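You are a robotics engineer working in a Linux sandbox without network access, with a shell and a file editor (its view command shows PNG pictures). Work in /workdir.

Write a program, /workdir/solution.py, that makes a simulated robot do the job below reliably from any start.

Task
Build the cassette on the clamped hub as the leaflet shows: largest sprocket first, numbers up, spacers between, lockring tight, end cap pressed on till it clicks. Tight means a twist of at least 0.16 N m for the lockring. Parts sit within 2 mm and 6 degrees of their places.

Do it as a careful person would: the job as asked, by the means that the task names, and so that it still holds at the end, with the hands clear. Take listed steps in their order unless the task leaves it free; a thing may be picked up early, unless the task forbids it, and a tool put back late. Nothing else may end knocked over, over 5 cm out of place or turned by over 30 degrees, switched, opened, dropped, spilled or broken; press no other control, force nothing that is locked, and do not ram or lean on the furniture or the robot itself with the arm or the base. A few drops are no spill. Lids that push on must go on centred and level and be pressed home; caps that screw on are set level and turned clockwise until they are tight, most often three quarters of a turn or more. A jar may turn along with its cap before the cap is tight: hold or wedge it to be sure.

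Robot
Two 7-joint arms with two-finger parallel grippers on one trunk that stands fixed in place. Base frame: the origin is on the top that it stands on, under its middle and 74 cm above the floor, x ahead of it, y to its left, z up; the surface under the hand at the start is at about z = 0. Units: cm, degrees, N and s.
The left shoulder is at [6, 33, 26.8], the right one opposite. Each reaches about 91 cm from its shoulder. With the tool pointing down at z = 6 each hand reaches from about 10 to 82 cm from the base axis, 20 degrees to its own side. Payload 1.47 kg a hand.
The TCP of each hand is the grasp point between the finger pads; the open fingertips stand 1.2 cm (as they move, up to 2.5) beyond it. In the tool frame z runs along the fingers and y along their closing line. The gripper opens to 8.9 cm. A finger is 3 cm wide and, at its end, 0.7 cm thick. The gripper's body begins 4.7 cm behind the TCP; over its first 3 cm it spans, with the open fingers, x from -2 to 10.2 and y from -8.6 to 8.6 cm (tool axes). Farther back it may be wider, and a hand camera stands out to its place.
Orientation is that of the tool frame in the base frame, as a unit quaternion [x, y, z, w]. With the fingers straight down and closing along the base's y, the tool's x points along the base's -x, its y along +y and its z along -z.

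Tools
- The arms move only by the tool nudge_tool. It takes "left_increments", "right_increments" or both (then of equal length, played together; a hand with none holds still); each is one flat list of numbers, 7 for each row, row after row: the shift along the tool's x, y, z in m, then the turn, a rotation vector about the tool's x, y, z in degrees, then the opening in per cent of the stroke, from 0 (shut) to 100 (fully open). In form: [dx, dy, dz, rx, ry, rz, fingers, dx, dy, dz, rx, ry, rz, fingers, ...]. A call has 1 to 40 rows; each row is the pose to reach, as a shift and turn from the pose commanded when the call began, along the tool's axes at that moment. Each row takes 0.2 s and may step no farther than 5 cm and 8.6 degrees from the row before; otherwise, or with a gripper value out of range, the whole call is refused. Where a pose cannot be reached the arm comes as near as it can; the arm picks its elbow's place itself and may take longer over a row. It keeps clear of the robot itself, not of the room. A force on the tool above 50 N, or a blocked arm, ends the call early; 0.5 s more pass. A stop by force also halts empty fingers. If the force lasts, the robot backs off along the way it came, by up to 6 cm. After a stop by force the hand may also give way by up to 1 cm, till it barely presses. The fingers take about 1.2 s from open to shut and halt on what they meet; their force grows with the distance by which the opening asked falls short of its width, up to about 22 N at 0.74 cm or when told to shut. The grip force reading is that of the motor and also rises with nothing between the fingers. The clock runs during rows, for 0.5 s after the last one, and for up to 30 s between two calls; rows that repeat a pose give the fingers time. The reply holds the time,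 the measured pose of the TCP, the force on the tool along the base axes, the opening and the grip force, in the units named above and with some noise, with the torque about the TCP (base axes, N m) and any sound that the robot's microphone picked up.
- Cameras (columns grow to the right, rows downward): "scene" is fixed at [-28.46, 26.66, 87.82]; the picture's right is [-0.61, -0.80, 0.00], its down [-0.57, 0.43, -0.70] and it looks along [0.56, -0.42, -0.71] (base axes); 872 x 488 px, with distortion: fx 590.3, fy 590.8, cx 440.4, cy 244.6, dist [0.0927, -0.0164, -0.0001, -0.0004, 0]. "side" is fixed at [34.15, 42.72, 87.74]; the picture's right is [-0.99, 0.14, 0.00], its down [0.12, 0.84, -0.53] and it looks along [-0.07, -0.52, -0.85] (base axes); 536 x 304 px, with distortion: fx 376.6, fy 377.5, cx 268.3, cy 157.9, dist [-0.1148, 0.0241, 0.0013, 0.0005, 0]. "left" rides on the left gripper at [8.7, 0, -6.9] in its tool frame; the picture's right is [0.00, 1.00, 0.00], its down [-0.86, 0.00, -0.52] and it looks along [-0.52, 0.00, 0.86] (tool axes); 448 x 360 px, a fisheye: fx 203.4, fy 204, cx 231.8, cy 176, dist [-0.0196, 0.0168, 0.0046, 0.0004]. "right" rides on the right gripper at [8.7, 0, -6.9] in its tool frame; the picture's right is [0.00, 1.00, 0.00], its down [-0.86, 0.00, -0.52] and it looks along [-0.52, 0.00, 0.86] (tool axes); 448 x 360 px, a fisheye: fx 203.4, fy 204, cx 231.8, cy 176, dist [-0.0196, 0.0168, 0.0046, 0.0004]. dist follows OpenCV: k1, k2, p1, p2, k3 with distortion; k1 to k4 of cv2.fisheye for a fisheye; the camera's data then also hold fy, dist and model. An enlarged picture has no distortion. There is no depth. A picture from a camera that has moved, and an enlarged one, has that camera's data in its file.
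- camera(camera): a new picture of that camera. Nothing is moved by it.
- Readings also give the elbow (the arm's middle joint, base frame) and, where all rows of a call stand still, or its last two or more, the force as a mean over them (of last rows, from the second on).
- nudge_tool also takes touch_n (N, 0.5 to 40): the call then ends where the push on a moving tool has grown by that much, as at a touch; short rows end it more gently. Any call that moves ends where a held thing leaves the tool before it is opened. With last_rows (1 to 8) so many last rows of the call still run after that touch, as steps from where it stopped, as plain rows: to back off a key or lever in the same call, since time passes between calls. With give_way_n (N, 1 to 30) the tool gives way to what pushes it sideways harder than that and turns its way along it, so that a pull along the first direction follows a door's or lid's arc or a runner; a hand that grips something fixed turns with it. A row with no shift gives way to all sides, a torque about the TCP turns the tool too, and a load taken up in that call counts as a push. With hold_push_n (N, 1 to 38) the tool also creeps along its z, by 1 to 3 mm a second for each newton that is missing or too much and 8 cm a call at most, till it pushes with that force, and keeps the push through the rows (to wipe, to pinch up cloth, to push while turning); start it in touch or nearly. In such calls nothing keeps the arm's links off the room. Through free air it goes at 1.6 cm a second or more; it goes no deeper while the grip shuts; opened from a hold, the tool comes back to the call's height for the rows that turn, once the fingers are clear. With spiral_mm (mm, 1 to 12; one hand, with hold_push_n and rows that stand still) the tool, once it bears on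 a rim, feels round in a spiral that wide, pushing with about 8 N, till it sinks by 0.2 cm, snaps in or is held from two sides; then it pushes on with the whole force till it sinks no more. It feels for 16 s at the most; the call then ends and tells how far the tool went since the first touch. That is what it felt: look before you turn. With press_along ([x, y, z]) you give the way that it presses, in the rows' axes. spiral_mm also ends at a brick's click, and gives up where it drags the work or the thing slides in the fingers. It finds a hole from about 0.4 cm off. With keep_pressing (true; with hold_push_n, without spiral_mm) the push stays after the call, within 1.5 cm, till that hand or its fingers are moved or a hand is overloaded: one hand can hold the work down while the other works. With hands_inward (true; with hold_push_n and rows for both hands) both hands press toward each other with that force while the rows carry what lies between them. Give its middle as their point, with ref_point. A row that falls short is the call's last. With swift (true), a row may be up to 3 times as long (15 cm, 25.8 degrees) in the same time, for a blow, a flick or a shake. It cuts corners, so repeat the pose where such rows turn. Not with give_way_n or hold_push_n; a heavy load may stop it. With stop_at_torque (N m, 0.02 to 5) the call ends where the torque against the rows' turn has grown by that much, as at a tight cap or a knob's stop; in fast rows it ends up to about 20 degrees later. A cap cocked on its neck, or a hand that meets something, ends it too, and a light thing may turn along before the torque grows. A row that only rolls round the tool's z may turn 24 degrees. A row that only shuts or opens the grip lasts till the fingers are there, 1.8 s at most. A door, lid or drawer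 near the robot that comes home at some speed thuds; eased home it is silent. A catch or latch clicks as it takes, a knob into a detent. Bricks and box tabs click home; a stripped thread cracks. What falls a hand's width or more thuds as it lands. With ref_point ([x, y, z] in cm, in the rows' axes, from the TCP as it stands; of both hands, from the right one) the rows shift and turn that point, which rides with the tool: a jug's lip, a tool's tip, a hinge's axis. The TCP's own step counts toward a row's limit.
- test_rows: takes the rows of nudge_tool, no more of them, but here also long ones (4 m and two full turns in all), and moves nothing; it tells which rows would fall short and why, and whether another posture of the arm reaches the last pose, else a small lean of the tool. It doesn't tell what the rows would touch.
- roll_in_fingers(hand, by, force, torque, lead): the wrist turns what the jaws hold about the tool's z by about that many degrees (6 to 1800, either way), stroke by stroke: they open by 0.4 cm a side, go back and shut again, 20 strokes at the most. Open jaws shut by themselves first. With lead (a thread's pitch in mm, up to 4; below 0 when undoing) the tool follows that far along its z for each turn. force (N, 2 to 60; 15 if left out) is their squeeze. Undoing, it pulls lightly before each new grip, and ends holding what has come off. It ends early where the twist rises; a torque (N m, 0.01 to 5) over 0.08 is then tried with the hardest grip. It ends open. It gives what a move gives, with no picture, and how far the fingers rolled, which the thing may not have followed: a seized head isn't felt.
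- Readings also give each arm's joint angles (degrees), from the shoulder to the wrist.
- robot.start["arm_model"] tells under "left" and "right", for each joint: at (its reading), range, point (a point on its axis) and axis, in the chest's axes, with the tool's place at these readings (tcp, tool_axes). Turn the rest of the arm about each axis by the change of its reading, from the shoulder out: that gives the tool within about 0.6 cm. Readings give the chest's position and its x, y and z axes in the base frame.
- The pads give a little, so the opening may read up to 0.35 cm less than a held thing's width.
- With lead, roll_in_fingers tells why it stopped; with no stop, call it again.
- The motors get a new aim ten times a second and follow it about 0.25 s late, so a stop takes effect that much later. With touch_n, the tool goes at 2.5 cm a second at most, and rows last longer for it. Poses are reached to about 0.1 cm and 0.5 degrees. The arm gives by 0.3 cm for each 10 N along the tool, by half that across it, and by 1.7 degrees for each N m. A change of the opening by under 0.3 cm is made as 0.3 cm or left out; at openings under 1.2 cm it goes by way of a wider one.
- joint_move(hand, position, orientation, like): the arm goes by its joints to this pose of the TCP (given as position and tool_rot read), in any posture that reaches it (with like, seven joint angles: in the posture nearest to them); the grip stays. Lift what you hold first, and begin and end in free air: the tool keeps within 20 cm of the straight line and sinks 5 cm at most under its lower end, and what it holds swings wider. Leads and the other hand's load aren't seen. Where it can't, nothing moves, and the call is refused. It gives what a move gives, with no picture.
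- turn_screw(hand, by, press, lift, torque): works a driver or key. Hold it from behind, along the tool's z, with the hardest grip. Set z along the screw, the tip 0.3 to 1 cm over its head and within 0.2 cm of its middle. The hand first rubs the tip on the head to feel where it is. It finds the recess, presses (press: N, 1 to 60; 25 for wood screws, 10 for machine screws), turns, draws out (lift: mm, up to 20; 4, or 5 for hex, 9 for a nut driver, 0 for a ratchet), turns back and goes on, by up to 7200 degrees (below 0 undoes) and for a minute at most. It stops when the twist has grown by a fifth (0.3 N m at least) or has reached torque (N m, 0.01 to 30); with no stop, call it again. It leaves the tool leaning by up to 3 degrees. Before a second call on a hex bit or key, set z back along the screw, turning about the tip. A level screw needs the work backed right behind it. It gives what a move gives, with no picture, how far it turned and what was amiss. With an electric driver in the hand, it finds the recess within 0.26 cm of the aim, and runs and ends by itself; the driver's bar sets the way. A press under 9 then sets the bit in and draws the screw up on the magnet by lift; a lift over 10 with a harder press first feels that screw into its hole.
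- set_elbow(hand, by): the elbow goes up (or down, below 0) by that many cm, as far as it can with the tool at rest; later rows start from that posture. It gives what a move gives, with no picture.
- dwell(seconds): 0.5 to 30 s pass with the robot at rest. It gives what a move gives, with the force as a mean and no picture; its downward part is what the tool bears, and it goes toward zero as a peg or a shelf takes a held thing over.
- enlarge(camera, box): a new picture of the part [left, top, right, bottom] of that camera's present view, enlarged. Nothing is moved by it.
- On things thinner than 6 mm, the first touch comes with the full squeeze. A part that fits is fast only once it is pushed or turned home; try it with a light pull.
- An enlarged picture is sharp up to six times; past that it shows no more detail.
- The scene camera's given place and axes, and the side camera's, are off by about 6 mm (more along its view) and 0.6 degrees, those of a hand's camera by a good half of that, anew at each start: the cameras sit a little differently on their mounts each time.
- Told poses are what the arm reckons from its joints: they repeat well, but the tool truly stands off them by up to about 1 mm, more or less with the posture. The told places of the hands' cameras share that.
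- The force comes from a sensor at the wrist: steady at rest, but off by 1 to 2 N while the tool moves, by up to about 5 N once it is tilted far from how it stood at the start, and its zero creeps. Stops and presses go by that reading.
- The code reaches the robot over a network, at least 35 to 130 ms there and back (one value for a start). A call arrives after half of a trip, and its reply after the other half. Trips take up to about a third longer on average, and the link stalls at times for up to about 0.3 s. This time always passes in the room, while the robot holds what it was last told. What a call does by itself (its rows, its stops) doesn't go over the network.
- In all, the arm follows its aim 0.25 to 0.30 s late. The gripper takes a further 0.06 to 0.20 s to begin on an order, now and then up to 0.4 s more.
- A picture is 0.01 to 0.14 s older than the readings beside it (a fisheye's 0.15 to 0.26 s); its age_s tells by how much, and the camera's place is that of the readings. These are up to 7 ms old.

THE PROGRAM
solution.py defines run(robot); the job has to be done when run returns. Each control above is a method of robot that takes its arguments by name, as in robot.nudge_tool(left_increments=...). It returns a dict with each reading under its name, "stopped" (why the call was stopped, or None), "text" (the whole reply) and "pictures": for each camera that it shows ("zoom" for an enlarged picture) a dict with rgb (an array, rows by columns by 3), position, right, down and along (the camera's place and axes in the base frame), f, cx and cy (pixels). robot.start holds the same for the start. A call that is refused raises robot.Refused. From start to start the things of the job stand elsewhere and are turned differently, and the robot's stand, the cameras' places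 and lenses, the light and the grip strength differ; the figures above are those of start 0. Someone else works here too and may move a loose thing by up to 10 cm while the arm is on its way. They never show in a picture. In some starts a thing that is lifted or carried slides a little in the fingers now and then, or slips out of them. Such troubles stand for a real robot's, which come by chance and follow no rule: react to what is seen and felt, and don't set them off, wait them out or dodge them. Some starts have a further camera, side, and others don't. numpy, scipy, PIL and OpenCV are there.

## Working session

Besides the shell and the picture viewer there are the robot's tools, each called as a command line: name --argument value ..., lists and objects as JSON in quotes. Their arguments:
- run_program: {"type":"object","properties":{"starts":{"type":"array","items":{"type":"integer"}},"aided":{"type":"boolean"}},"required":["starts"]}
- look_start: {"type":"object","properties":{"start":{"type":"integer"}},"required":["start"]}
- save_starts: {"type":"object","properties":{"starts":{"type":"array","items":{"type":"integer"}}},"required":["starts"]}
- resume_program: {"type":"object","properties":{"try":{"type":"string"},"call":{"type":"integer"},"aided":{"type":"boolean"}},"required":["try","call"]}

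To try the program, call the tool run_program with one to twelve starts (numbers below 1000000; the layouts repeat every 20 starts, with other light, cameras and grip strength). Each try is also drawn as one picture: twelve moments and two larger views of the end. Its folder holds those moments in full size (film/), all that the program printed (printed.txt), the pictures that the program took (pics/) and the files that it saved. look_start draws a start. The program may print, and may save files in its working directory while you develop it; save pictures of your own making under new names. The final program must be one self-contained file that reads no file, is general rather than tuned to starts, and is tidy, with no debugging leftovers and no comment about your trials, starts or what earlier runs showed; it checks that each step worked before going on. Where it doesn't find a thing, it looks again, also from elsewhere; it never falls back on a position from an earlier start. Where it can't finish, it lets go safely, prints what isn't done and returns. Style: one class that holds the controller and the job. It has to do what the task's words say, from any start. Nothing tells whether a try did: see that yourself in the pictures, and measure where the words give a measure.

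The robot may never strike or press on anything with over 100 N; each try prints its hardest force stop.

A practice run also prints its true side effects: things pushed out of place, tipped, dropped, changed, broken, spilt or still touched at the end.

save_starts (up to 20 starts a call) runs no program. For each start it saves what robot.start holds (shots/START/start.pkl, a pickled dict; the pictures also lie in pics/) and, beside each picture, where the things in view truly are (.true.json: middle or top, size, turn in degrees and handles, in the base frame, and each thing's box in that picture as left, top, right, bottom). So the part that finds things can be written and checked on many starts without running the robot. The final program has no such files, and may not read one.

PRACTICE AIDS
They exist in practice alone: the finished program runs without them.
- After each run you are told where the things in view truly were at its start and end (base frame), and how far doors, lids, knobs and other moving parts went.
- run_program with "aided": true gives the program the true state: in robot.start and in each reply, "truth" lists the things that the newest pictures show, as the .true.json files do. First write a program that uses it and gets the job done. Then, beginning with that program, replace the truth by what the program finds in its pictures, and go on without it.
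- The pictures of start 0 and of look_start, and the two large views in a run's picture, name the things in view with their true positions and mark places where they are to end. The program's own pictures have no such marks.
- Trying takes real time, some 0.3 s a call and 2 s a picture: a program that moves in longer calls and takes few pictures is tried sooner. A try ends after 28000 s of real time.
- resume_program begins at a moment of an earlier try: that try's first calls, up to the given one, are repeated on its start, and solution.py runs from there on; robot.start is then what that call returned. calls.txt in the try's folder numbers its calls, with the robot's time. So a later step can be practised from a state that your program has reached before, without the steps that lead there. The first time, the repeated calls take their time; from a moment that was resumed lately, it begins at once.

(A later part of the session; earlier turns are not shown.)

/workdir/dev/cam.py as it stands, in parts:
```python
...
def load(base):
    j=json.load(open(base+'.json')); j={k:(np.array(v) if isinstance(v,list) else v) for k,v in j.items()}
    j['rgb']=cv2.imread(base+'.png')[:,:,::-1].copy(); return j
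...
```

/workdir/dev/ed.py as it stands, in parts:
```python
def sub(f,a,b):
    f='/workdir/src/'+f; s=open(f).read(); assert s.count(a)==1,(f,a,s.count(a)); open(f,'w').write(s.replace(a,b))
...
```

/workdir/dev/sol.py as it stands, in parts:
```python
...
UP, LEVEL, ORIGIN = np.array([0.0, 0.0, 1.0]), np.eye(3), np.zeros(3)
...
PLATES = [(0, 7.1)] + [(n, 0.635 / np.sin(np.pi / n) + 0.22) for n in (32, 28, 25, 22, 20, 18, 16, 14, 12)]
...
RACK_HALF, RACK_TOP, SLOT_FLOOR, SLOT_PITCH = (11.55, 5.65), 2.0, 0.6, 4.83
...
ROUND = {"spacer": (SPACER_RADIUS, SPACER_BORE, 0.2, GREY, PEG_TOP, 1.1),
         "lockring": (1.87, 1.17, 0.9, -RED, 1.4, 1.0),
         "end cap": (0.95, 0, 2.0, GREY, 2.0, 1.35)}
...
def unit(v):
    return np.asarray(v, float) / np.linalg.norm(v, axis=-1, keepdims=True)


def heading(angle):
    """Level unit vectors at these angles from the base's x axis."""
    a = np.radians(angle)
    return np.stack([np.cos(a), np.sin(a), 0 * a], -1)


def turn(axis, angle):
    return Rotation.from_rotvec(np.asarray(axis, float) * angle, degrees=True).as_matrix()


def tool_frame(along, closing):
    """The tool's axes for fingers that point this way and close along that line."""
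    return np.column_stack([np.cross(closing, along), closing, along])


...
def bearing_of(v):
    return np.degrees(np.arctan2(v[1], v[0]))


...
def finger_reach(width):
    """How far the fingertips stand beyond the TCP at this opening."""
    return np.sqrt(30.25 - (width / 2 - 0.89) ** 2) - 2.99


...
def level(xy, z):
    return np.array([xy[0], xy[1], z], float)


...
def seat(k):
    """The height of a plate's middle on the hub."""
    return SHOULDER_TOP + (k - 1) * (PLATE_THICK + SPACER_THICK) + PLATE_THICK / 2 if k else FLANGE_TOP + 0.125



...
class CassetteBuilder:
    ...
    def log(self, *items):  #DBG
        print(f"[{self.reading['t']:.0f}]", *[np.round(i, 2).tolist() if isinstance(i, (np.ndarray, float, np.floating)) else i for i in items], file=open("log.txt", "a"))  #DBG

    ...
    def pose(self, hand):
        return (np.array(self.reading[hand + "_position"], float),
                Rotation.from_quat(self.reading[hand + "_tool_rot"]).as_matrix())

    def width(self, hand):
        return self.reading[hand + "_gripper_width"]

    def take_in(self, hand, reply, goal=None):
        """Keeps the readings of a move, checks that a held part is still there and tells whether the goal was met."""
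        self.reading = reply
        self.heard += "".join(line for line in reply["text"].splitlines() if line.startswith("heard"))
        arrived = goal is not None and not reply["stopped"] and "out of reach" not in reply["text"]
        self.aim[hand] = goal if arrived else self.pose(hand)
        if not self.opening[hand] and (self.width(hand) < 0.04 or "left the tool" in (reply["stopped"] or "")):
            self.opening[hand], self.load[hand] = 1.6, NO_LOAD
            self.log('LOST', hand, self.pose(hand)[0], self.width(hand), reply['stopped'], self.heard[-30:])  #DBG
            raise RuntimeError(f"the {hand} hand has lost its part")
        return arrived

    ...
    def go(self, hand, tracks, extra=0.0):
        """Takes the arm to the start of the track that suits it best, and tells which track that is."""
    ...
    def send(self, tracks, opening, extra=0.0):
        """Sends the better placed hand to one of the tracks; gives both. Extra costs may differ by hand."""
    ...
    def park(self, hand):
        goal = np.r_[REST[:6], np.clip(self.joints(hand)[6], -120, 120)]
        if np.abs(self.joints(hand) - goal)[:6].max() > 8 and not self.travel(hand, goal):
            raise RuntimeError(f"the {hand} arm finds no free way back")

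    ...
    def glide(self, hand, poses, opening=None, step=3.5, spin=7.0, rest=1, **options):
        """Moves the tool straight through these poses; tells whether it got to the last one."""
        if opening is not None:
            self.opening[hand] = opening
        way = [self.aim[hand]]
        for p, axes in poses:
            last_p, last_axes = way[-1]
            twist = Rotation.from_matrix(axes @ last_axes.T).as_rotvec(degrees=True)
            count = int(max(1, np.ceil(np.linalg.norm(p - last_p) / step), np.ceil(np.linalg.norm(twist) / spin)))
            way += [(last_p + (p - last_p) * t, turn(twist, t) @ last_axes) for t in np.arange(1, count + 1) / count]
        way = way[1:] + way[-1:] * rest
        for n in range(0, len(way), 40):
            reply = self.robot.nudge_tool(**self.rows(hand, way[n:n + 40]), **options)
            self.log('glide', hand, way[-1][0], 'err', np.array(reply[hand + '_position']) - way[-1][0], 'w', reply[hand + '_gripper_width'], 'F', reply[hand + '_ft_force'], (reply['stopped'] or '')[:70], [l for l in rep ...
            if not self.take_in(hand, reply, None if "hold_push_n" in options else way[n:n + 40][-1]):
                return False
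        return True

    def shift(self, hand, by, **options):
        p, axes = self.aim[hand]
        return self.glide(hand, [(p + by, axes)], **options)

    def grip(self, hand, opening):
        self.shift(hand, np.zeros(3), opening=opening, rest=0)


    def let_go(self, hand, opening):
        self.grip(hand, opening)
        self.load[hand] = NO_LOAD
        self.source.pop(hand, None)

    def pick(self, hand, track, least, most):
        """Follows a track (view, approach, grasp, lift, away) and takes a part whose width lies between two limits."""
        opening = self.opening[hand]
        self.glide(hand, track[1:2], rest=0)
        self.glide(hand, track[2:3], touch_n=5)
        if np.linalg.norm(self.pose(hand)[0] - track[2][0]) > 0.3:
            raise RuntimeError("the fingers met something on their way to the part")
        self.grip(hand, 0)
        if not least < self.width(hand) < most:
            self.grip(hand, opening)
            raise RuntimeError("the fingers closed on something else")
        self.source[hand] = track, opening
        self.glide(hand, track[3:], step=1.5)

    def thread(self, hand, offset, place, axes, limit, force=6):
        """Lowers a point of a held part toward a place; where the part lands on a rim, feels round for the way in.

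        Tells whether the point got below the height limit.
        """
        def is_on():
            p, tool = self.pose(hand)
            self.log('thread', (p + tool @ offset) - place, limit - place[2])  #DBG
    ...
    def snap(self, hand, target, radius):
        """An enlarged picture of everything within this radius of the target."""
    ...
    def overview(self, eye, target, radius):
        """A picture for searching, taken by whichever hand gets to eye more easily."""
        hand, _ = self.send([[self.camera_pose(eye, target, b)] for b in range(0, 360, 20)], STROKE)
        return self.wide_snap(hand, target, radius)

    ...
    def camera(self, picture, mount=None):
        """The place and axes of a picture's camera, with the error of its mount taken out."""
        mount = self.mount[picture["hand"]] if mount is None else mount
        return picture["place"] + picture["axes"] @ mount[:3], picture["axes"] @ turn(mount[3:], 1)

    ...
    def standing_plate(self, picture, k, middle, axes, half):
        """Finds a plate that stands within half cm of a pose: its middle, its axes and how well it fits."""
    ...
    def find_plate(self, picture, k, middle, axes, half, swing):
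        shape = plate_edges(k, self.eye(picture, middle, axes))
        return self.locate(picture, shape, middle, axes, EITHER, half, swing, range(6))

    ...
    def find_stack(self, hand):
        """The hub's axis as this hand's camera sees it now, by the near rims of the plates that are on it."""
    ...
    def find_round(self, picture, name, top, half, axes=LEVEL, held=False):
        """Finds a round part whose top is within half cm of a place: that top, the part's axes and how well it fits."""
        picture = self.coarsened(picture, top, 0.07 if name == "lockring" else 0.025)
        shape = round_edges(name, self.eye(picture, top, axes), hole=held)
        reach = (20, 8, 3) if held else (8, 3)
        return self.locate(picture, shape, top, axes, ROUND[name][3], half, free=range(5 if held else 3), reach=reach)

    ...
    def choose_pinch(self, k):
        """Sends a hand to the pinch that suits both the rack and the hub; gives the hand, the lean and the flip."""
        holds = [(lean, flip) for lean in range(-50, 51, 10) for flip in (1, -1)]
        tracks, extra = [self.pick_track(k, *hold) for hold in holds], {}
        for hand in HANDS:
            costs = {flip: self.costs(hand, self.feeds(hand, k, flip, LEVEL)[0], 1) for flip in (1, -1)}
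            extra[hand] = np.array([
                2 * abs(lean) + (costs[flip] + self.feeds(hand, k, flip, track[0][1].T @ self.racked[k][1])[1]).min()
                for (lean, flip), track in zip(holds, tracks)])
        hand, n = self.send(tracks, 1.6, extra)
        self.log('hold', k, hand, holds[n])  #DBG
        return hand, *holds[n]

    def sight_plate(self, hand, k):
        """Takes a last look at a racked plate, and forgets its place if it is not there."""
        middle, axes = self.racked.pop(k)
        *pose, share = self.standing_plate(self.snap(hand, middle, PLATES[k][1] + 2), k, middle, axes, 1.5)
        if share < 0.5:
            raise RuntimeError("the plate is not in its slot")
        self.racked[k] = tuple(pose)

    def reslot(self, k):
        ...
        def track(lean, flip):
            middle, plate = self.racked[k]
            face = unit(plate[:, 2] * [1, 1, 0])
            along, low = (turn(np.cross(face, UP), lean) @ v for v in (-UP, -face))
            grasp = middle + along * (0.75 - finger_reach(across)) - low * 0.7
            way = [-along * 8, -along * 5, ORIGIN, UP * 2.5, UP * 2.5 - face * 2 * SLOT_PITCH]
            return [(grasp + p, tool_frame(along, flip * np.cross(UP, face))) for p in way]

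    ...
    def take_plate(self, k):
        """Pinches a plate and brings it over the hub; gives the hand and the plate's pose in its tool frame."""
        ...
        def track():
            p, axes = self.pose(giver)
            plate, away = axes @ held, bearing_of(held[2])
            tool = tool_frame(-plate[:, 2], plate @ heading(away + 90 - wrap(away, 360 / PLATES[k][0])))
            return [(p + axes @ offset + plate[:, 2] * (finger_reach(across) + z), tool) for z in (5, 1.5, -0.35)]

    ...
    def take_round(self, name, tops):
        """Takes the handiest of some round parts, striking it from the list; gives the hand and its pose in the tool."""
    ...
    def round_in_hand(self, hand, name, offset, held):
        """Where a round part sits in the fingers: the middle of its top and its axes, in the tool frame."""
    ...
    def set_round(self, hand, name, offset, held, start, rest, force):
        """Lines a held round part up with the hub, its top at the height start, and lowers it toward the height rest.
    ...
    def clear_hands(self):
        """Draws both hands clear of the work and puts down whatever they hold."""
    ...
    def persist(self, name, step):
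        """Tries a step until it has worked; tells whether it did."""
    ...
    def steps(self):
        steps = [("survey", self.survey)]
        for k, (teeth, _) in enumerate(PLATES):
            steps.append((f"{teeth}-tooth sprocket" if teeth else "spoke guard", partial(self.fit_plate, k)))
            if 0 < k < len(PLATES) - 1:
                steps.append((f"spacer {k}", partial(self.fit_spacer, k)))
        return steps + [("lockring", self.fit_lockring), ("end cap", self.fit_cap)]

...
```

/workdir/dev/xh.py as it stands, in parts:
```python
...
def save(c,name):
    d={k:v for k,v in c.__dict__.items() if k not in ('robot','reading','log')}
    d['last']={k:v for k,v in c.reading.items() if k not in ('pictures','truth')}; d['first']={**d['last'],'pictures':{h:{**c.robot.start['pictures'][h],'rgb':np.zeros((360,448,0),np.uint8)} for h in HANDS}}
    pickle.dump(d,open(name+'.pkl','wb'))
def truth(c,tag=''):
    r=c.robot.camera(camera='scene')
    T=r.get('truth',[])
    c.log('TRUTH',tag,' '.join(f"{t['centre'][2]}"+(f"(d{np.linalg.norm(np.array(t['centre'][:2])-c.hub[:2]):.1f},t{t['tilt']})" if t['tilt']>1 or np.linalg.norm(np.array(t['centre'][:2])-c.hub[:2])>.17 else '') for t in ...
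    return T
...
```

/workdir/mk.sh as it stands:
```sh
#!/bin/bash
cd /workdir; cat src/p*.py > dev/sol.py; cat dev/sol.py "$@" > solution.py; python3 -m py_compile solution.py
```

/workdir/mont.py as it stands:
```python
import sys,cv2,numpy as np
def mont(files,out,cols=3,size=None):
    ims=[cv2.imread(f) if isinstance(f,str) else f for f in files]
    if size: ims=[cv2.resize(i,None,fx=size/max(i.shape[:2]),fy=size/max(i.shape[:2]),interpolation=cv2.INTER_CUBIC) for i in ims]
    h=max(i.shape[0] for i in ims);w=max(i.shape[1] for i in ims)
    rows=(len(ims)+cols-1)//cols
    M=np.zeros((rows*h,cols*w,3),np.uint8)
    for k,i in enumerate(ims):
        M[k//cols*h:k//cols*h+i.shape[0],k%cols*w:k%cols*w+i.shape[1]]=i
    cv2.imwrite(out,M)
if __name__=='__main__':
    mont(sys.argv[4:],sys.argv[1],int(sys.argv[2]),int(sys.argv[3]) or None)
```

```bash
cd /workdir; grep -h "take spacer\|take lock\|take end" runs/036_start2*/log.txt | sed 's/end cap/cap/' | awk '{print $3,$5}' | sort | uniq -c; grep -h "take spacer" runs/036_start2*/log.txt | python3 -c "
import sys,re,numpy as np
Z=[];S=[]
for l in sys.stdin:
    v=eval(re.findall(r'\[[^\]]*\]',l)[1]); Z.append(v[2]); S.append(float(l.split()[-1]))
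print(np.percentile(Z,[0,10,50,90,100]),np.percentile(S,[0,3,10,50]))"; python3 - <<'E'
import re,glob
for f in sorted(glob.glob('runs/036_start2*/log.txt')):
    T=open(f).read(); out=[]
    for name in range(1,9):
        m=re.search(r"STEP spacer %d(.*?)(STEP \d|\Z)"%name,T,re.S)
        if not m: continue
        s=m.group(1)
        th=re.findall(r"thread \[[^\]]*, ([^\],]*)\] (\S+)",s)
        th=[x for i,x in enumerate(th) if i==0 or x!=th[i-1]]
        out.append(f"{name}:"+'/'.join(a for a,b in th[:8])+' p'+'/'.join(re.findall(r"press \S+ (\S+)",s)[:5]))
    print(f[14:17],' | '.join(out))
E
```

```text
      1 cap -15
      2 cap -25
      1 cap -35
      2 cap 0
      1 lockring -15
      2 lockring -25
      2 lockring 0
      4 spacer -25
     61 spacer 0
      1 spacer 45
[2.56 2.65 2.73 2.78 2.91] [0.15  0.806 0.85  0.92 ]
200 1:0.34 p0.02 | 2:0.33 p0.05 | 3:0.34 p0.07 | 4:1.06/1.03/0.49 p0.04 | 5:0.61/0.24 p-0.04 | 6:0.25 p-0.05 | 7:0.27 p-0.04 | 8:0.24 p-0.1
201 
202 
203 1:0.34 p0.02 | 2:0.27 p-0.04 | 3:1.71/1.2/0.35 p0.01 | 4:1.32/0.29 p1.64/-0.01 | 5:0.74/0.33 p-0.03 | 6:0.3 p-0.05 | 7:0.25 p-0.06
204 
205 1:0.34 p0.0 | 2:2.42/0.28 p-0.02 | 3:1.87/1.31/0.83/0.78/3.45/3.34/3.32/3.34 p2.61/0.61/-0.24 | 4:0.31 p-0.0 | 5:0.29 p-0.03 | 6:0.56 p0.92/0.04 | 7:0.25 p-0.09 | 8:0.21 p-0.12
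206 1:1.12/0.27 p-0.04 | 2:2.26/0.32 p-0.01 | 3:1.64/0.25 p-0.05 | 4:1.28/0.94/0.29 p-0.0 | 5:0.31 p0.0 | 6:0.53 p-0.08 | 7:0.25 p-0.14 | 8:0.24 p-0.1
207 1:0.34 p0.04 | 2:2.2/0.36 p0.05 | 3:1.97/0.3 p0.01 | 4:1.26/0.3 p0.02 | 5:1.13/0.35 p0.03 | 6:0.51 p0.96/-0.29 | 7:0.32 p-0.03 | 8:0.22 p-0.11
208 1:0.31 p-0.02 | 2:0.32 p0.03 | 3:1.44/0.29 p-0.02 | 4:0.94/0.52 p1.83/0.62/0.86/1.64/0.91
209 1:2.6/0.36 p0.05 | 2:0.25 p-0.05 | 3:0.23 p-0.03 | 4:0.24 p-0.06 | 5:0.32 p0.01 | 6:0.49 p0.96/-0.24 | 7:0.01 p-0.36 | 8:0.01 p-0.31
210 1:2.65/0.3 p3.09/-0.01 | 2:0.24 p-0.05 | 3:1.91/0.22 p-0.07 | 4:0.31 p-0.04 | 5:1.1/0.51 p0.08
211 1:0.35 p0.01 | 2:0.3 p-0.01 | 3:0.28 p-0.03 | 4:1.41/0.28 p-0.0 | 5:0.92/0.41 p-0.07 | 6:0.27 p0.55/-0.07 | 7:0.24 p-0.11 | 8:0.25 p-0.08
```

```bash
cd /workdir; python3 - <<'E'
import re,glob,numpy as np
for f in sorted(glob.glob('runs/03[3-6]_start*/log.txt')):
    out=[]
    for l in open(f):
        if 'in hand' in l:
            b=re.findall(r"\[([^\]]*)\]",l); s=np.array(eval(b[1])); r=np.array(eval(b[2])); sh=float(l.split()[-1])
            if np.linalg.norm(s)>0.28 or np.linalg.norm(r)>4: out.append(f"t{b[0]} {l.split()[3]} {s.tolist()} {np.round(r).tolist()} {sh}")
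    print(f[5:17]); [print('    ',o) for o in out[:9]]
E
```

```text
033_start101
033_start104
034_start104
035_start0/l
     t1059 end [0.08, -0.03, -0.11] [-8.0, -4.0] 0.79
036_start200
     t395 4 [-0.26, 0.02, 0.03] [1.0, -5.0, 0.0] 0.6
     t448 spacer [0.0, -0.01, -0.05] [15.0, 13.0] 0.86
     t517 5 [-0.03, 0.03, 0.64] [-2.0, -5.0, 0.0] 0.61
     t564 spacer [-0.05, -0.05, -0.19] [-4.0, 2.0] 0.9
     t619 6 [0.09, -0.02, -1.3] [-2.0, 2.0, -0.0] 0.13
     t619 6 [0.14, 0.04, -1.57] [2.0, -17.0, 1.0] 0.11
     t657 6 [0.14, 0.08, 0.09] [0.0, 4.0, 1.0] 0.48
036_start201
     t77 0 [-0.26, 0.11, -0.07] [-0.0, -0.0, 0.0] 0.84
     t124 1 [-0.94, -0.22, 0.74] [5.0, 7.0, -1.0] 0.14
     t124 1 [-1.9, 0.13, 1.47] [3.0, -18.0, 3.0] 0.12
036_start202
     t171 0 [0.03, -0.13, 0.38] [0.0, 0.0, 0.0] 0.88
     t221 1 [-1.04, 0.02, 1.04] [-1.0, 0.0, 3.0] 0.13
     t221 1 [-1.37, 0.0, 1.44] [3.0, -12.0, 0.0] 0.11
036_start203
     t394 spacer [0.02, 0.01, -0.08] [11.0, -10.0] 0.89
036_start204
036_start205
     t396 spacer [0.02, 0.01, -0.06] [17.0, 16.0] 0.79
     t407 spacer [0.08, 0.04, -0.04] [22.0, 16.0] 0.94
     t844 5 [0.02, -0.11, -0.05] [-5.0, -0.0, -2.0] 0.43
     t1562 9 [-0.03, 0.06, -0.35] [-0.0, 2.0, 1.0] 0.43
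036_start206
     t127 1 [0.68, -0.05, 0.26] [1.0, 3.0, 0.0] 0.76
     t171 spacer [0.03, -0.01, -0.34] [2.0, 0.0] 0.91
     t223 2 [-0.57, -0.03, 0.35] [1.0, -4.0, 0.0] 0.75
     t449 spacer [0.04, -0.0, -0.06] [19.0, 1.0] 0.86
     t827 spacer [-0.24, 0.01, -0.32] [1.0, -3.0] 0.7
036_start207
     t847 8 [-0.03, -0.01, -0.06] [1.0, -25.0, -1.0] 0.3
036_start208
     t257 2 [-1.02, 0.07, 0.29] [0.0, -12.0, 0.0] 0.72
     t527 spacer [0.03, 0.0, -0.01] [17.0, 6.0] 0.83
036_start209
     t709 7 [-0.23, -0.02, -0.13] [-4.0, 1.0, -0.0] 0.4
     t709 7 [-0.2, 0.01, -0.21] [-5.0, 2.0, 0.0] 0.57
036_start210
     t463 spacer [0.1, -0.15, -0.49] [-2.0, -3.0] 0.86
036_start211
     t784 8 [0.01, -0.02, 0.02] [-0.0, -26.0, -0.0] 0.27
```

```bash
cd /workdir/dev; cat ed.py; cat t20.py | head -40; python3 - <<'E'
from ed import *
sub('p4_move',"""        self.source[hand] = track, opening
        self.glide(hand, track[3:], step=1.5)
""","""        self.source[hand] = track, opening
        (grasp, axes), unloaded = track[2], self.force(hand)[2]
        for lift in (grasp + UP, track[3][0]):
            self.glide(hand, [(lift, axes)], step=0.8, rest=2)
            if unloaded - self.force(hand)[2] > 3:
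                self.glide(hand, [(grasp, axes)], step=0.5)
                self.let_go(hand, opening)
                raise RuntimeError("the part sticks in its holder")
        self.glide(hand, track[4:], step=1.5)
""")
sub('p4_move',"""    def take_in(""","""    def force(self, hand):
        return np.array(self.reading[hand + "_ft_force"], float)

    def take_in(""")
sub('p4_move',"""            if not self.take_in(hand, reply, None if "hold_push_n" in options else way[n:n + 40][-1]):
                return False
""","""            if not self.take_in(hand, reply, None if "hold_push_n" in options else way[n:n + 40][-1]):
                brushed = "left the tool" in (reply["stopped"] or "")
                return brushed and self.glide(hand, poses[-1:], None, step, spin, rest, **options)
""")
sub('p9_plate',"""        \"\"\"Takes a last look at a racked plate, and forgets its place if it is not there.\"\"\"
""","""        \"\"\"Takes a last look at a racked plate, and forgets its place if it is not there.

        A plate that is gripped while it leans wedges in its slot, so the pose that is kept is the upright one.
        \"\"\"
""")
sub('p9_plate',"""        *pose, share = self.standing_plate(self.snap(hand, middle, PLATES[k][1] + 2), k, middle, axes, 1.5)
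        if share < 0.5:
            raise RuntimeError("the plate is not in its slot")
        self.racked[k] = tuple(pose)
""","""        middle, axes, share = self.standing_plate(self.snap(hand, middle, PLATES[k][1] + 2), k, middle, axes, 1.5)
        if share < 0.5:
            raise RuntimeError("the plate is not in its slot")
        righting = turn(np.cross(UP, axes[:, 2]), np.degrees(axes[2, 2]))
        height = middle[2] - (SLOT_FLOOR + RACK_TOP) / 2
        self.racked[k] = middle + (UP - UP @ righting) * height, righting @ axes
""")
sub('p9_plate',"hand, n = self.send(tracks, 1.6, extra)","hand, n = self.send(tracks, 1.9, extra)")
E
python3 - <<'E'
import sys; sys.path.insert(0,'/workdir/dev')
from off import *
axes=turn([0,1,0],2)@np.column_stack([-UP,[0,-1,0],[-1,0,0]])
righting = turn(np.cross(UP, axes[:, 2]), np.degrees(axes[2, 2]))
print(axes, righting@axes, (UP-UP@righting)*5, -axes[:,0]*5)
E
```

```text
def sub(f,a,b):
    f='/workdir/src/'+f; s=open(f).read(); assert s.count(a)==1,(f,a,s.count(a)); open(f,'w').write(s.replace(a,b))
def between(f,a,b,new):
    f='/workdir/src/'+f; s=open(f).read(); i=s.index(a); j=s.index(b,i+1) if b else len(s); open(f,'w').write(s[:i]+new+s[j:])
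from off import *
import re,ast
c=ctl(0)
for s in (200,203,205,206,207,208,209,210,211):
    q={}; step=''; prev=None; out=[]
    L=open(f'runs/036_start{s}/log.txt').read().split('\n')
    for i,l in enumerate(L):
        m=re.match(r'\[\d+\] jm (\w+) \[.*?\] (\[.*?\])',l)
        if m: q[m[1]]=ast.literal_eval(m[2])
        if 'STEP' in l: step=l.split('STEP ')[1][:8]
        m=re.match(r'\[\d+\] glide (\w+)',l)
        if m: hand=m[1]
        if '] stack' in l: st=ast.literal_eval(re.search(r'\[-?\d\S*, \S+, \S+\]',l)[0])
        m=re.match(r'\[\d+\] thread (\[.*?\]) (\S+)',l)
        if m:
            v=np.array(ast.literal_eval(m[1])); lim=float(m[2])
            if ('spacer' in step or step[:2] in('18','16','14','12')) and prev is not None and prev[0][2]>lim and v[2]<lim and i-prev[1]==2:
                ax=c.forward(hand,q[hand])[1][0]; out.append(f"{step[:2]}{hand[0]}({(v@ax)[0]:+.2f},{(v@ax)[1]:+.2f}|{(prev[0]@ax)[0]:+.2f},{(prev[0]@ax)[1]:+.2f}|z{st[2]:+.2f})")
            prev=(v,i)
    print(s,' '.join(out))
[[-0.03  0.   -1.  ]
 [ 0.   -1.    0.  ]
 [-1.    0.    0.03]] [[-0.  0. -1.]
 [ 0. -1.  0.]
 [-1.  0.  0.]] [-0.17  0.    0.  ] [ 0.17 -0.    5.  ]Traceback (most recent call last):
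  File "<stdin>", line 2, in <module>
  File "/workdir/dev/ed.py", line 2, in sub
    f='/workdir/src/'+f; s=open(f).read(); assert s.count(a)==1,(f,a,s.count(a)); open(f,'w').write(s.replace(a,b))
                           ~~~~^^^
FileNotFoundError: [Errno 2] No such file or directory: '/workdir/src/p4_move'
```

```bash
cd /workdir/dev; cat > ed.py <<'E'
def _f(f): return '/workdir/src/'+f+('' if f.endswith('.py') else '.py')
def sub(f,a,b):
    f=_f(f); s=open(f).read(); assert s.count(a)==1,(f,a,s.count(a)); open(f,'w').write(s.replace(a,b))
def between(f,a,b,new):
    f=_f(f); s=open(f).read(); i=s.index(a); j=s.index(b,i+1) if b else len(s); open(f,'w').write(s[:i]+new+s[j:])
E
python3 - <<'E'
from ed import *
sub('p4_move',"""        self.source[hand] = track, opening
        self.glide(hand, track[3:], step=1.5)
""","""        self.source[hand] = track, opening
        (grasp, axes), unloaded = track[2], self.force(hand)[2]
        for lift in (grasp + UP, track[3][0]):
            self.glide(hand, [(lift, axes)], step=0.8, rest=2)
            if unloaded - self.force(hand)[2] > 3:
                self.glide(hand, [(grasp, axes)], step=0.5)
                self.let_go(hand, opening)
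                raise RuntimeError("the part sticks in its holder")
        self.glide(hand, track[4:], step=1.5)
""")
sub('p4_move',"""    def take_in(""","""    def force(self, hand):
        return np.array(self.reading[hand + "_ft_force"], float)

    def take_in(""")
sub('p4_move',"""            if not self.take_in(hand, reply, None if "hold_push_n" in options else way[n:n + 40][-1]):
                return False
""","""            if not self.take_in(hand, reply, None if "hold_push_n" in options else way[n:n + 40][-1]):
                passed = np.argmin([np.linalg.norm(p - self.aim[hand][0]) for p, _ in way])
                only_brushed = "left the tool" in (reply["stopped"] or "")
                return only_brushed and self.glide(hand, way[passed:], rest=0, **options)
""")
sub('p9_plate',"""        \"\"\"Takes a last look at a racked plate, and forgets its place if it is not there.\"\"\"
""","""        \"\"\"Takes a last look at a racked plate, and forgets its place if it is not there.

        A plate that is gripped while it leans wedges in its slot, so the pose that is kept is the upright one.
        \"\"\"
""")
sub('p9_plate',"""        *pose, share = self.standing_plate(self.snap(hand, middle, PLATES[k][1] + 2), k, middle, axes, 1.5)
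        if share < 0.5:
            raise RuntimeError("the plate is not in its slot")
        self.racked[k] = tuple(pose)
""","""        middle, axes, share = self.standing_plate(self.snap(hand, middle, PLATES[k][1] + 2), k, middle, axes, 1.5)
        if share < 0.5:
            raise RuntimeError("the plate is not in its slot")
        righting = turn(np.cross(UP, axes[:, 2]), np.degrees(axes[2, 2]))
        height = middle[2] - (SLOT_FLOOR + RACK_TOP) / 2
        self.racked[k] = middle + (UP - UP @ righting) * height, righting @ axes
""")
sub('p9_plate',"hand, n = self.send(tracks, 1.6, extra)","hand, n = self.send(tracks, 1.9, extra)")
E
cd ..; python3 - <<'E'
import json,glob
f=sorted(glob.glob('shots/4/pics/*true.json'))
print(f)
for t in json.load(open(f[0]))[:16] if isinstance(json.load(open(f[0])),list) else json.load(open(f[0])).items(): print(str(t)[:250])
E
```

```text
['shots/4/pics/000_left.true.json', 'shots/4/pics/000_right.true.json', 'shots/4/pics/000_scene.true.json', 'shots/4/pics/000_side.true.json']
('time_s', 0.0)
('things', [{'name': 'spoke guard', 'centre': [47.5, -8.3, 7.7], 'size': [14.2, 14.2, 0.2], 'yaw': -91.0, 'tilt': 88, 'foot_top_z': [0.6, 14.8], 'box': [76, 142, 124, 167]}, {'name': 'shiny thirty-two-tooth sprocket', 'centre': [45.1, 41.0, 7.3], 'si
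```

```bash
cd /workdir; cat > dev/x40.py <<'E'
def sweep(c,hand):
    p0,ax=c.aim[hand]; c.glide(hand,[(p0,ax)],rest=2); F0=c.force(hand); out=[]
    for j in (0,1):
        ends=[]
        for s in (1,-1):
            for d in (0.1,0.17,0.24,0.31):
                c.glide(hand,[(p0+ax[:,j]*s*d,ax)],rest=2)
                f=-(c.force(hand)-F0)@ax[:,j]*s
                if f>2.0: break
            ends.append(((c.pose(hand)[0]-p0)@ax[:,j],f))
        mid=(ends[0][0]+ends[1][0])/2
        c.log('sweep',j,np.round(ends,3).tolist()); p0=p0+ax[:,j]*mid; c.glide(hand,[(p0,ax)])
    return p0,ax
def things(c):
    out={}
    for cam in ('scene','left','right'):
        for t in c.robot.camera(camera=cam).get('truth',[]): out[t['name']+str(np.round(t['centre'][0]))*('spacer' in t['name'])]=t
    return out
def run(robot):
    import traceback
    c=CassetteBuilder(robot); T0={t['name']:t for t in robot.start.get('truth',[])}
    for name,step in c.steps()[:3]:
        if not c.persist(name,step): return
    ROUND['spacer']=ROUND['spacer'][:5]+(0.75,)
    hand,offset,held=c.take_round('spacer',c.spacers); REC=[]
    for b0 in (0,120,240):
      try:
        turns=[turn(UP,b)@held.T for b in range(b0,b0+120,20)]
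        tracks=[[(level(c.axis[hand],z)-a@offset,a) for z in (20.6,18.1,11.3)] for a in turns]
        c.glide(hand,tracks[c.go(hand,tracks)][1:2])
        offset,held=c.round_in_hand(hand,'spacer',offset,held)
        axis,axes=c.find_stack(hand),c.pose(hand)[1]; r={'hand':hand,'hi':c.pose(hand),'offset':offset,'held':held,'axis_hi':axis,'t':c.reading['t']}
        tilt=np.degrees(np.cross(axes@held[:,2],UP)); axes=turn(tilt,np.linalg.norm(tilt)>3)@axes
        c.glide(hand,[(level(axis,15.3)-axes@offset,axes)],step=1.5,rest=2)
        axis=c.find_stack(hand); r.update(lo=c.pose(hand),axis_lo=axis)
        aim=axis-0.06*axes[:,0]
        c.glide(hand,[(level(aim,15.1)-axes@offset,axes)],rest=2); r['pre']=c.pose(hand); r['aim']=c.aim[hand]
        ok=c.thread(hand,offset,level(aim,13.3),axes,13.6,4); r['ok']=ok
        if ok:
            c.glide(hand,[(level(c.aim[hand][0]+axes@offset,13.6)-axes@offset,c.aim[hand][1])])
            p,ax=sweep(c,hand); r['true']=(p,ax); r['pose_true']=c.pose(hand)
            c.log('BIAS',hand,round(bearing_of(ax[:,0])),'hi',((p+ax@offset-r['axis_hi'])@ax)[:2],'lo',((p+ax@offset-axis)@ax)[:2],'cal',((p+ax@offset-c.axis[hand])@ax)[:2],'z',r['axis_hi'][2],axis[2])
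        REC.append(r); pickle.dump(REC,open('rec.pkl','wb'))
        c.shift(hand,UP*7,step=1.0)
      except RuntimeError as e: c.log('ERR',e)
    save(c,'a')
    for t in things(c).values(): T0[t['name']]=t
    others=[np.array(t['centre']) for n,t in T0.items() if 'lockring' in n or 'cap' in n]
    cand=[np.array([x,y,0.]) for x in np.arange(17,24,1.) for y in np.arange(-14,15,1.)]
    def room(p): return min([np.linalg.norm((p-o)[:2])-2 for o in others]+[np.linalg.norm((p-c.hub)[:2])-9]+[max(abs(p[0]-c.hub[0])-12.5,abs(p[1]-c.hub[1])-31)])
    spot=max(cand,key=room); c.log('spot',spot,room(spot),others)
    flat=room(spot)>1.5
    try:
      if flat:
        tracks=[[(level(spot,z)-a@offset,a) for z in (12,3,0.75)] for a in [turn(UP,b)@held.T for b in range(0,360,20)]]
        tr=tracks[c.go(hand,tracks)]; c.glide(hand,tr[1:2]); c.glide(hand,[(tr[2][0]-UP*.3,tr[2][1])],step=.3,touch_n=4)
        c.log('bench touch',c.pose(hand)[0][2]-finger_reach(c.width(hand)))
        c.let_go(hand,5.1); c.shift(hand,UP*4)
        top,_,share=c.find_round(c.snap(hand,level(spot,.25),3.7),'spacer',level(spot,.25),1.0); c.log('flat spacer',top,share)
        ax=c.aim[hand][1]; c.glide(hand,[(level(top,.6+finger_reach(4.8)),ax)],opening=4.8)
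        c.glide(hand,[(level(top,-.3+finger_reach(4.8)),ax)],step=.15,touch_n=3); z=c.pose(hand)[0][2]; c.log('touch',z-finger_reach(c.width(hand)),c.force(hand))
        c.glide(hand,[(level(top,z+finger_reach(4.2)-finger_reach(c.width(hand))-.02),ax)],rest=0); c.grip(hand,0); c.log('closed',c.width(hand),c.force(hand))
        p=c.pose(hand)[0]; offset=(level(top,.255)-p)@ax; held=ax.T
        c.shift(hand,UP*8); c.log('lifted',c.width(hand)); c.load[hand]=np.array([[*offset,2.5]])
      c.set_round(hand,'spacer',offset,held,15.3,seat(1)+.09+.255,5); c.snap(hand,level(c.hub,11.2),4); truth(c,'spacer')
      c.shift(hand,-UP*2); c.snap(hand,level(c.hub,11.2),4); c.shift(hand,UP*2)
    except RuntimeError as e: c.log('ERR',e); c.clear_hands()
    save(c,'b')
    if room(spot)<3: return
    k=2; hand,offset,held=c.take_plate(k); p,ax=c.pose(hand)
    tracks=[]
    for b in range(0,360,20):
        along=turn(np.cross(heading(b),UP),25)@-heading(b)
        a=tool_frame(along,np.sign(ax[2,1])*unit(UP-along*along[2])); tracks.append([(level(spot,12)-a@offset,a),(level(spot,6.5)-a@offset,a)])
    tr=tracks[c.go(hand,tracks)]; c.glide(hand,tr[1:]); c.let_go(hand,3.0); c.shift(hand,-tr[1][1][:,2]*8); c.racked.pop(k); c.park(hand)
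    c.overview(c.hub+np.array([-10,0,40]),c.hub+np.array([-5,0,0]),28)
    t=[t for n,t in things(c).items() if 'twenty-eight' in n][0]; c.log('dropped',t['centre'],t['tilt'],'spot',spot); save(c,'c')
    if t['tilt']>5 and t['tilt']<175: return
    mid=np.array(t['centre'],float); R=PLATES[k][1]
    for lean in (7,0,15):
      try:
        pic=c.overview(level(mid,26),mid,R+2); hand=pic['hand']
        mid,plate,share=max((c.find_plate(pic,k,mid,turn(UP,y),.6,20) for y in range(0,360,40)),key=share_of); c.log('flat plate',mid,bearing_of(plate[:,0]),np.degrees(plate[:2,2]),share)
        rim=R*np.cos(np.pi/28); inner=1.62 if lean>10 else 1.3 if lean else 0.6; w=rim-inner; op=w+(0.5 if not lean else 0.7)
        def track(b,s,mid):
            out=plate@heading(90+b*360/28); out=unit(out*[1,1,0]); a=turn(out,lean*s)@tool_frame(-UP,out*(1 if b%2 else -1))
            low=-a[:,0]*np.sign(a[2,0])*(1.5-(0.09/np.tan(np.radians(lean)))) if lean else ORIGIN
            tips=level(mid,0)+out*(rim+inner)/2-low*[1,1,0]+UP*1.5*abs(a[2,0])
            return [(tips-a[:,2]*finger_reach(op)+UP*z,a) for z in (9,4,0.6,-.3)]
        holds=[(b,s) for b in range(28) for s in (1,-1)]
        hand,n=c.send([track(*h,mid) for h in holds],op); tr=track(*holds[n],mid); c.glide(hand,tr[1:2])
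        m2,plate,share=c.find_plate(c.snap(hand,mid,R+1),k,mid,plate,.5,3); c.log('again',m2-mid,share); mid=m2; tr=track(*holds[n],mid)
        c.glide(hand,tr[2:3]); c.glide(hand,tr[3:],step=.15,touch_n=3); c.log('touch',lean,c.pose(hand)[0][2]-tr[3][0][2]-.3,c.force(hand)); c.snap(hand,mid,R)
        c.shift(hand,UP*(finger_reach(w)-finger_reach(op)-.02),rest=0); c.grip(hand,0); c.log('closed',lean,c.width(hand),w,c.force(hand)); down=c.aim[hand]
        c.shift(hand,UP*6,step=1); c.log('LIFTED',lean,c.width(hand),c.force(hand)); c.snap(hand,mid+UP*6,R+1)
        t=[t for n,t in things(c).items() if 'twenty-eight' in n][0]; c.log('now',t['centre'],t['tilt'])
        c.glide(hand,[down],step=.6,touch_n=4)
      except RuntimeError as e: c.log('ERR',lean,e)
      c.let_go(hand,op); c.shift(hand,UP*8)
      t=[t for n,t in things(c).items() if 'twenty-eight' in n][0]; mid=np.array(t['centre'],float)
E
./mk.sh dev/xh.py dev/x40.py
```

```text
(no output)
```

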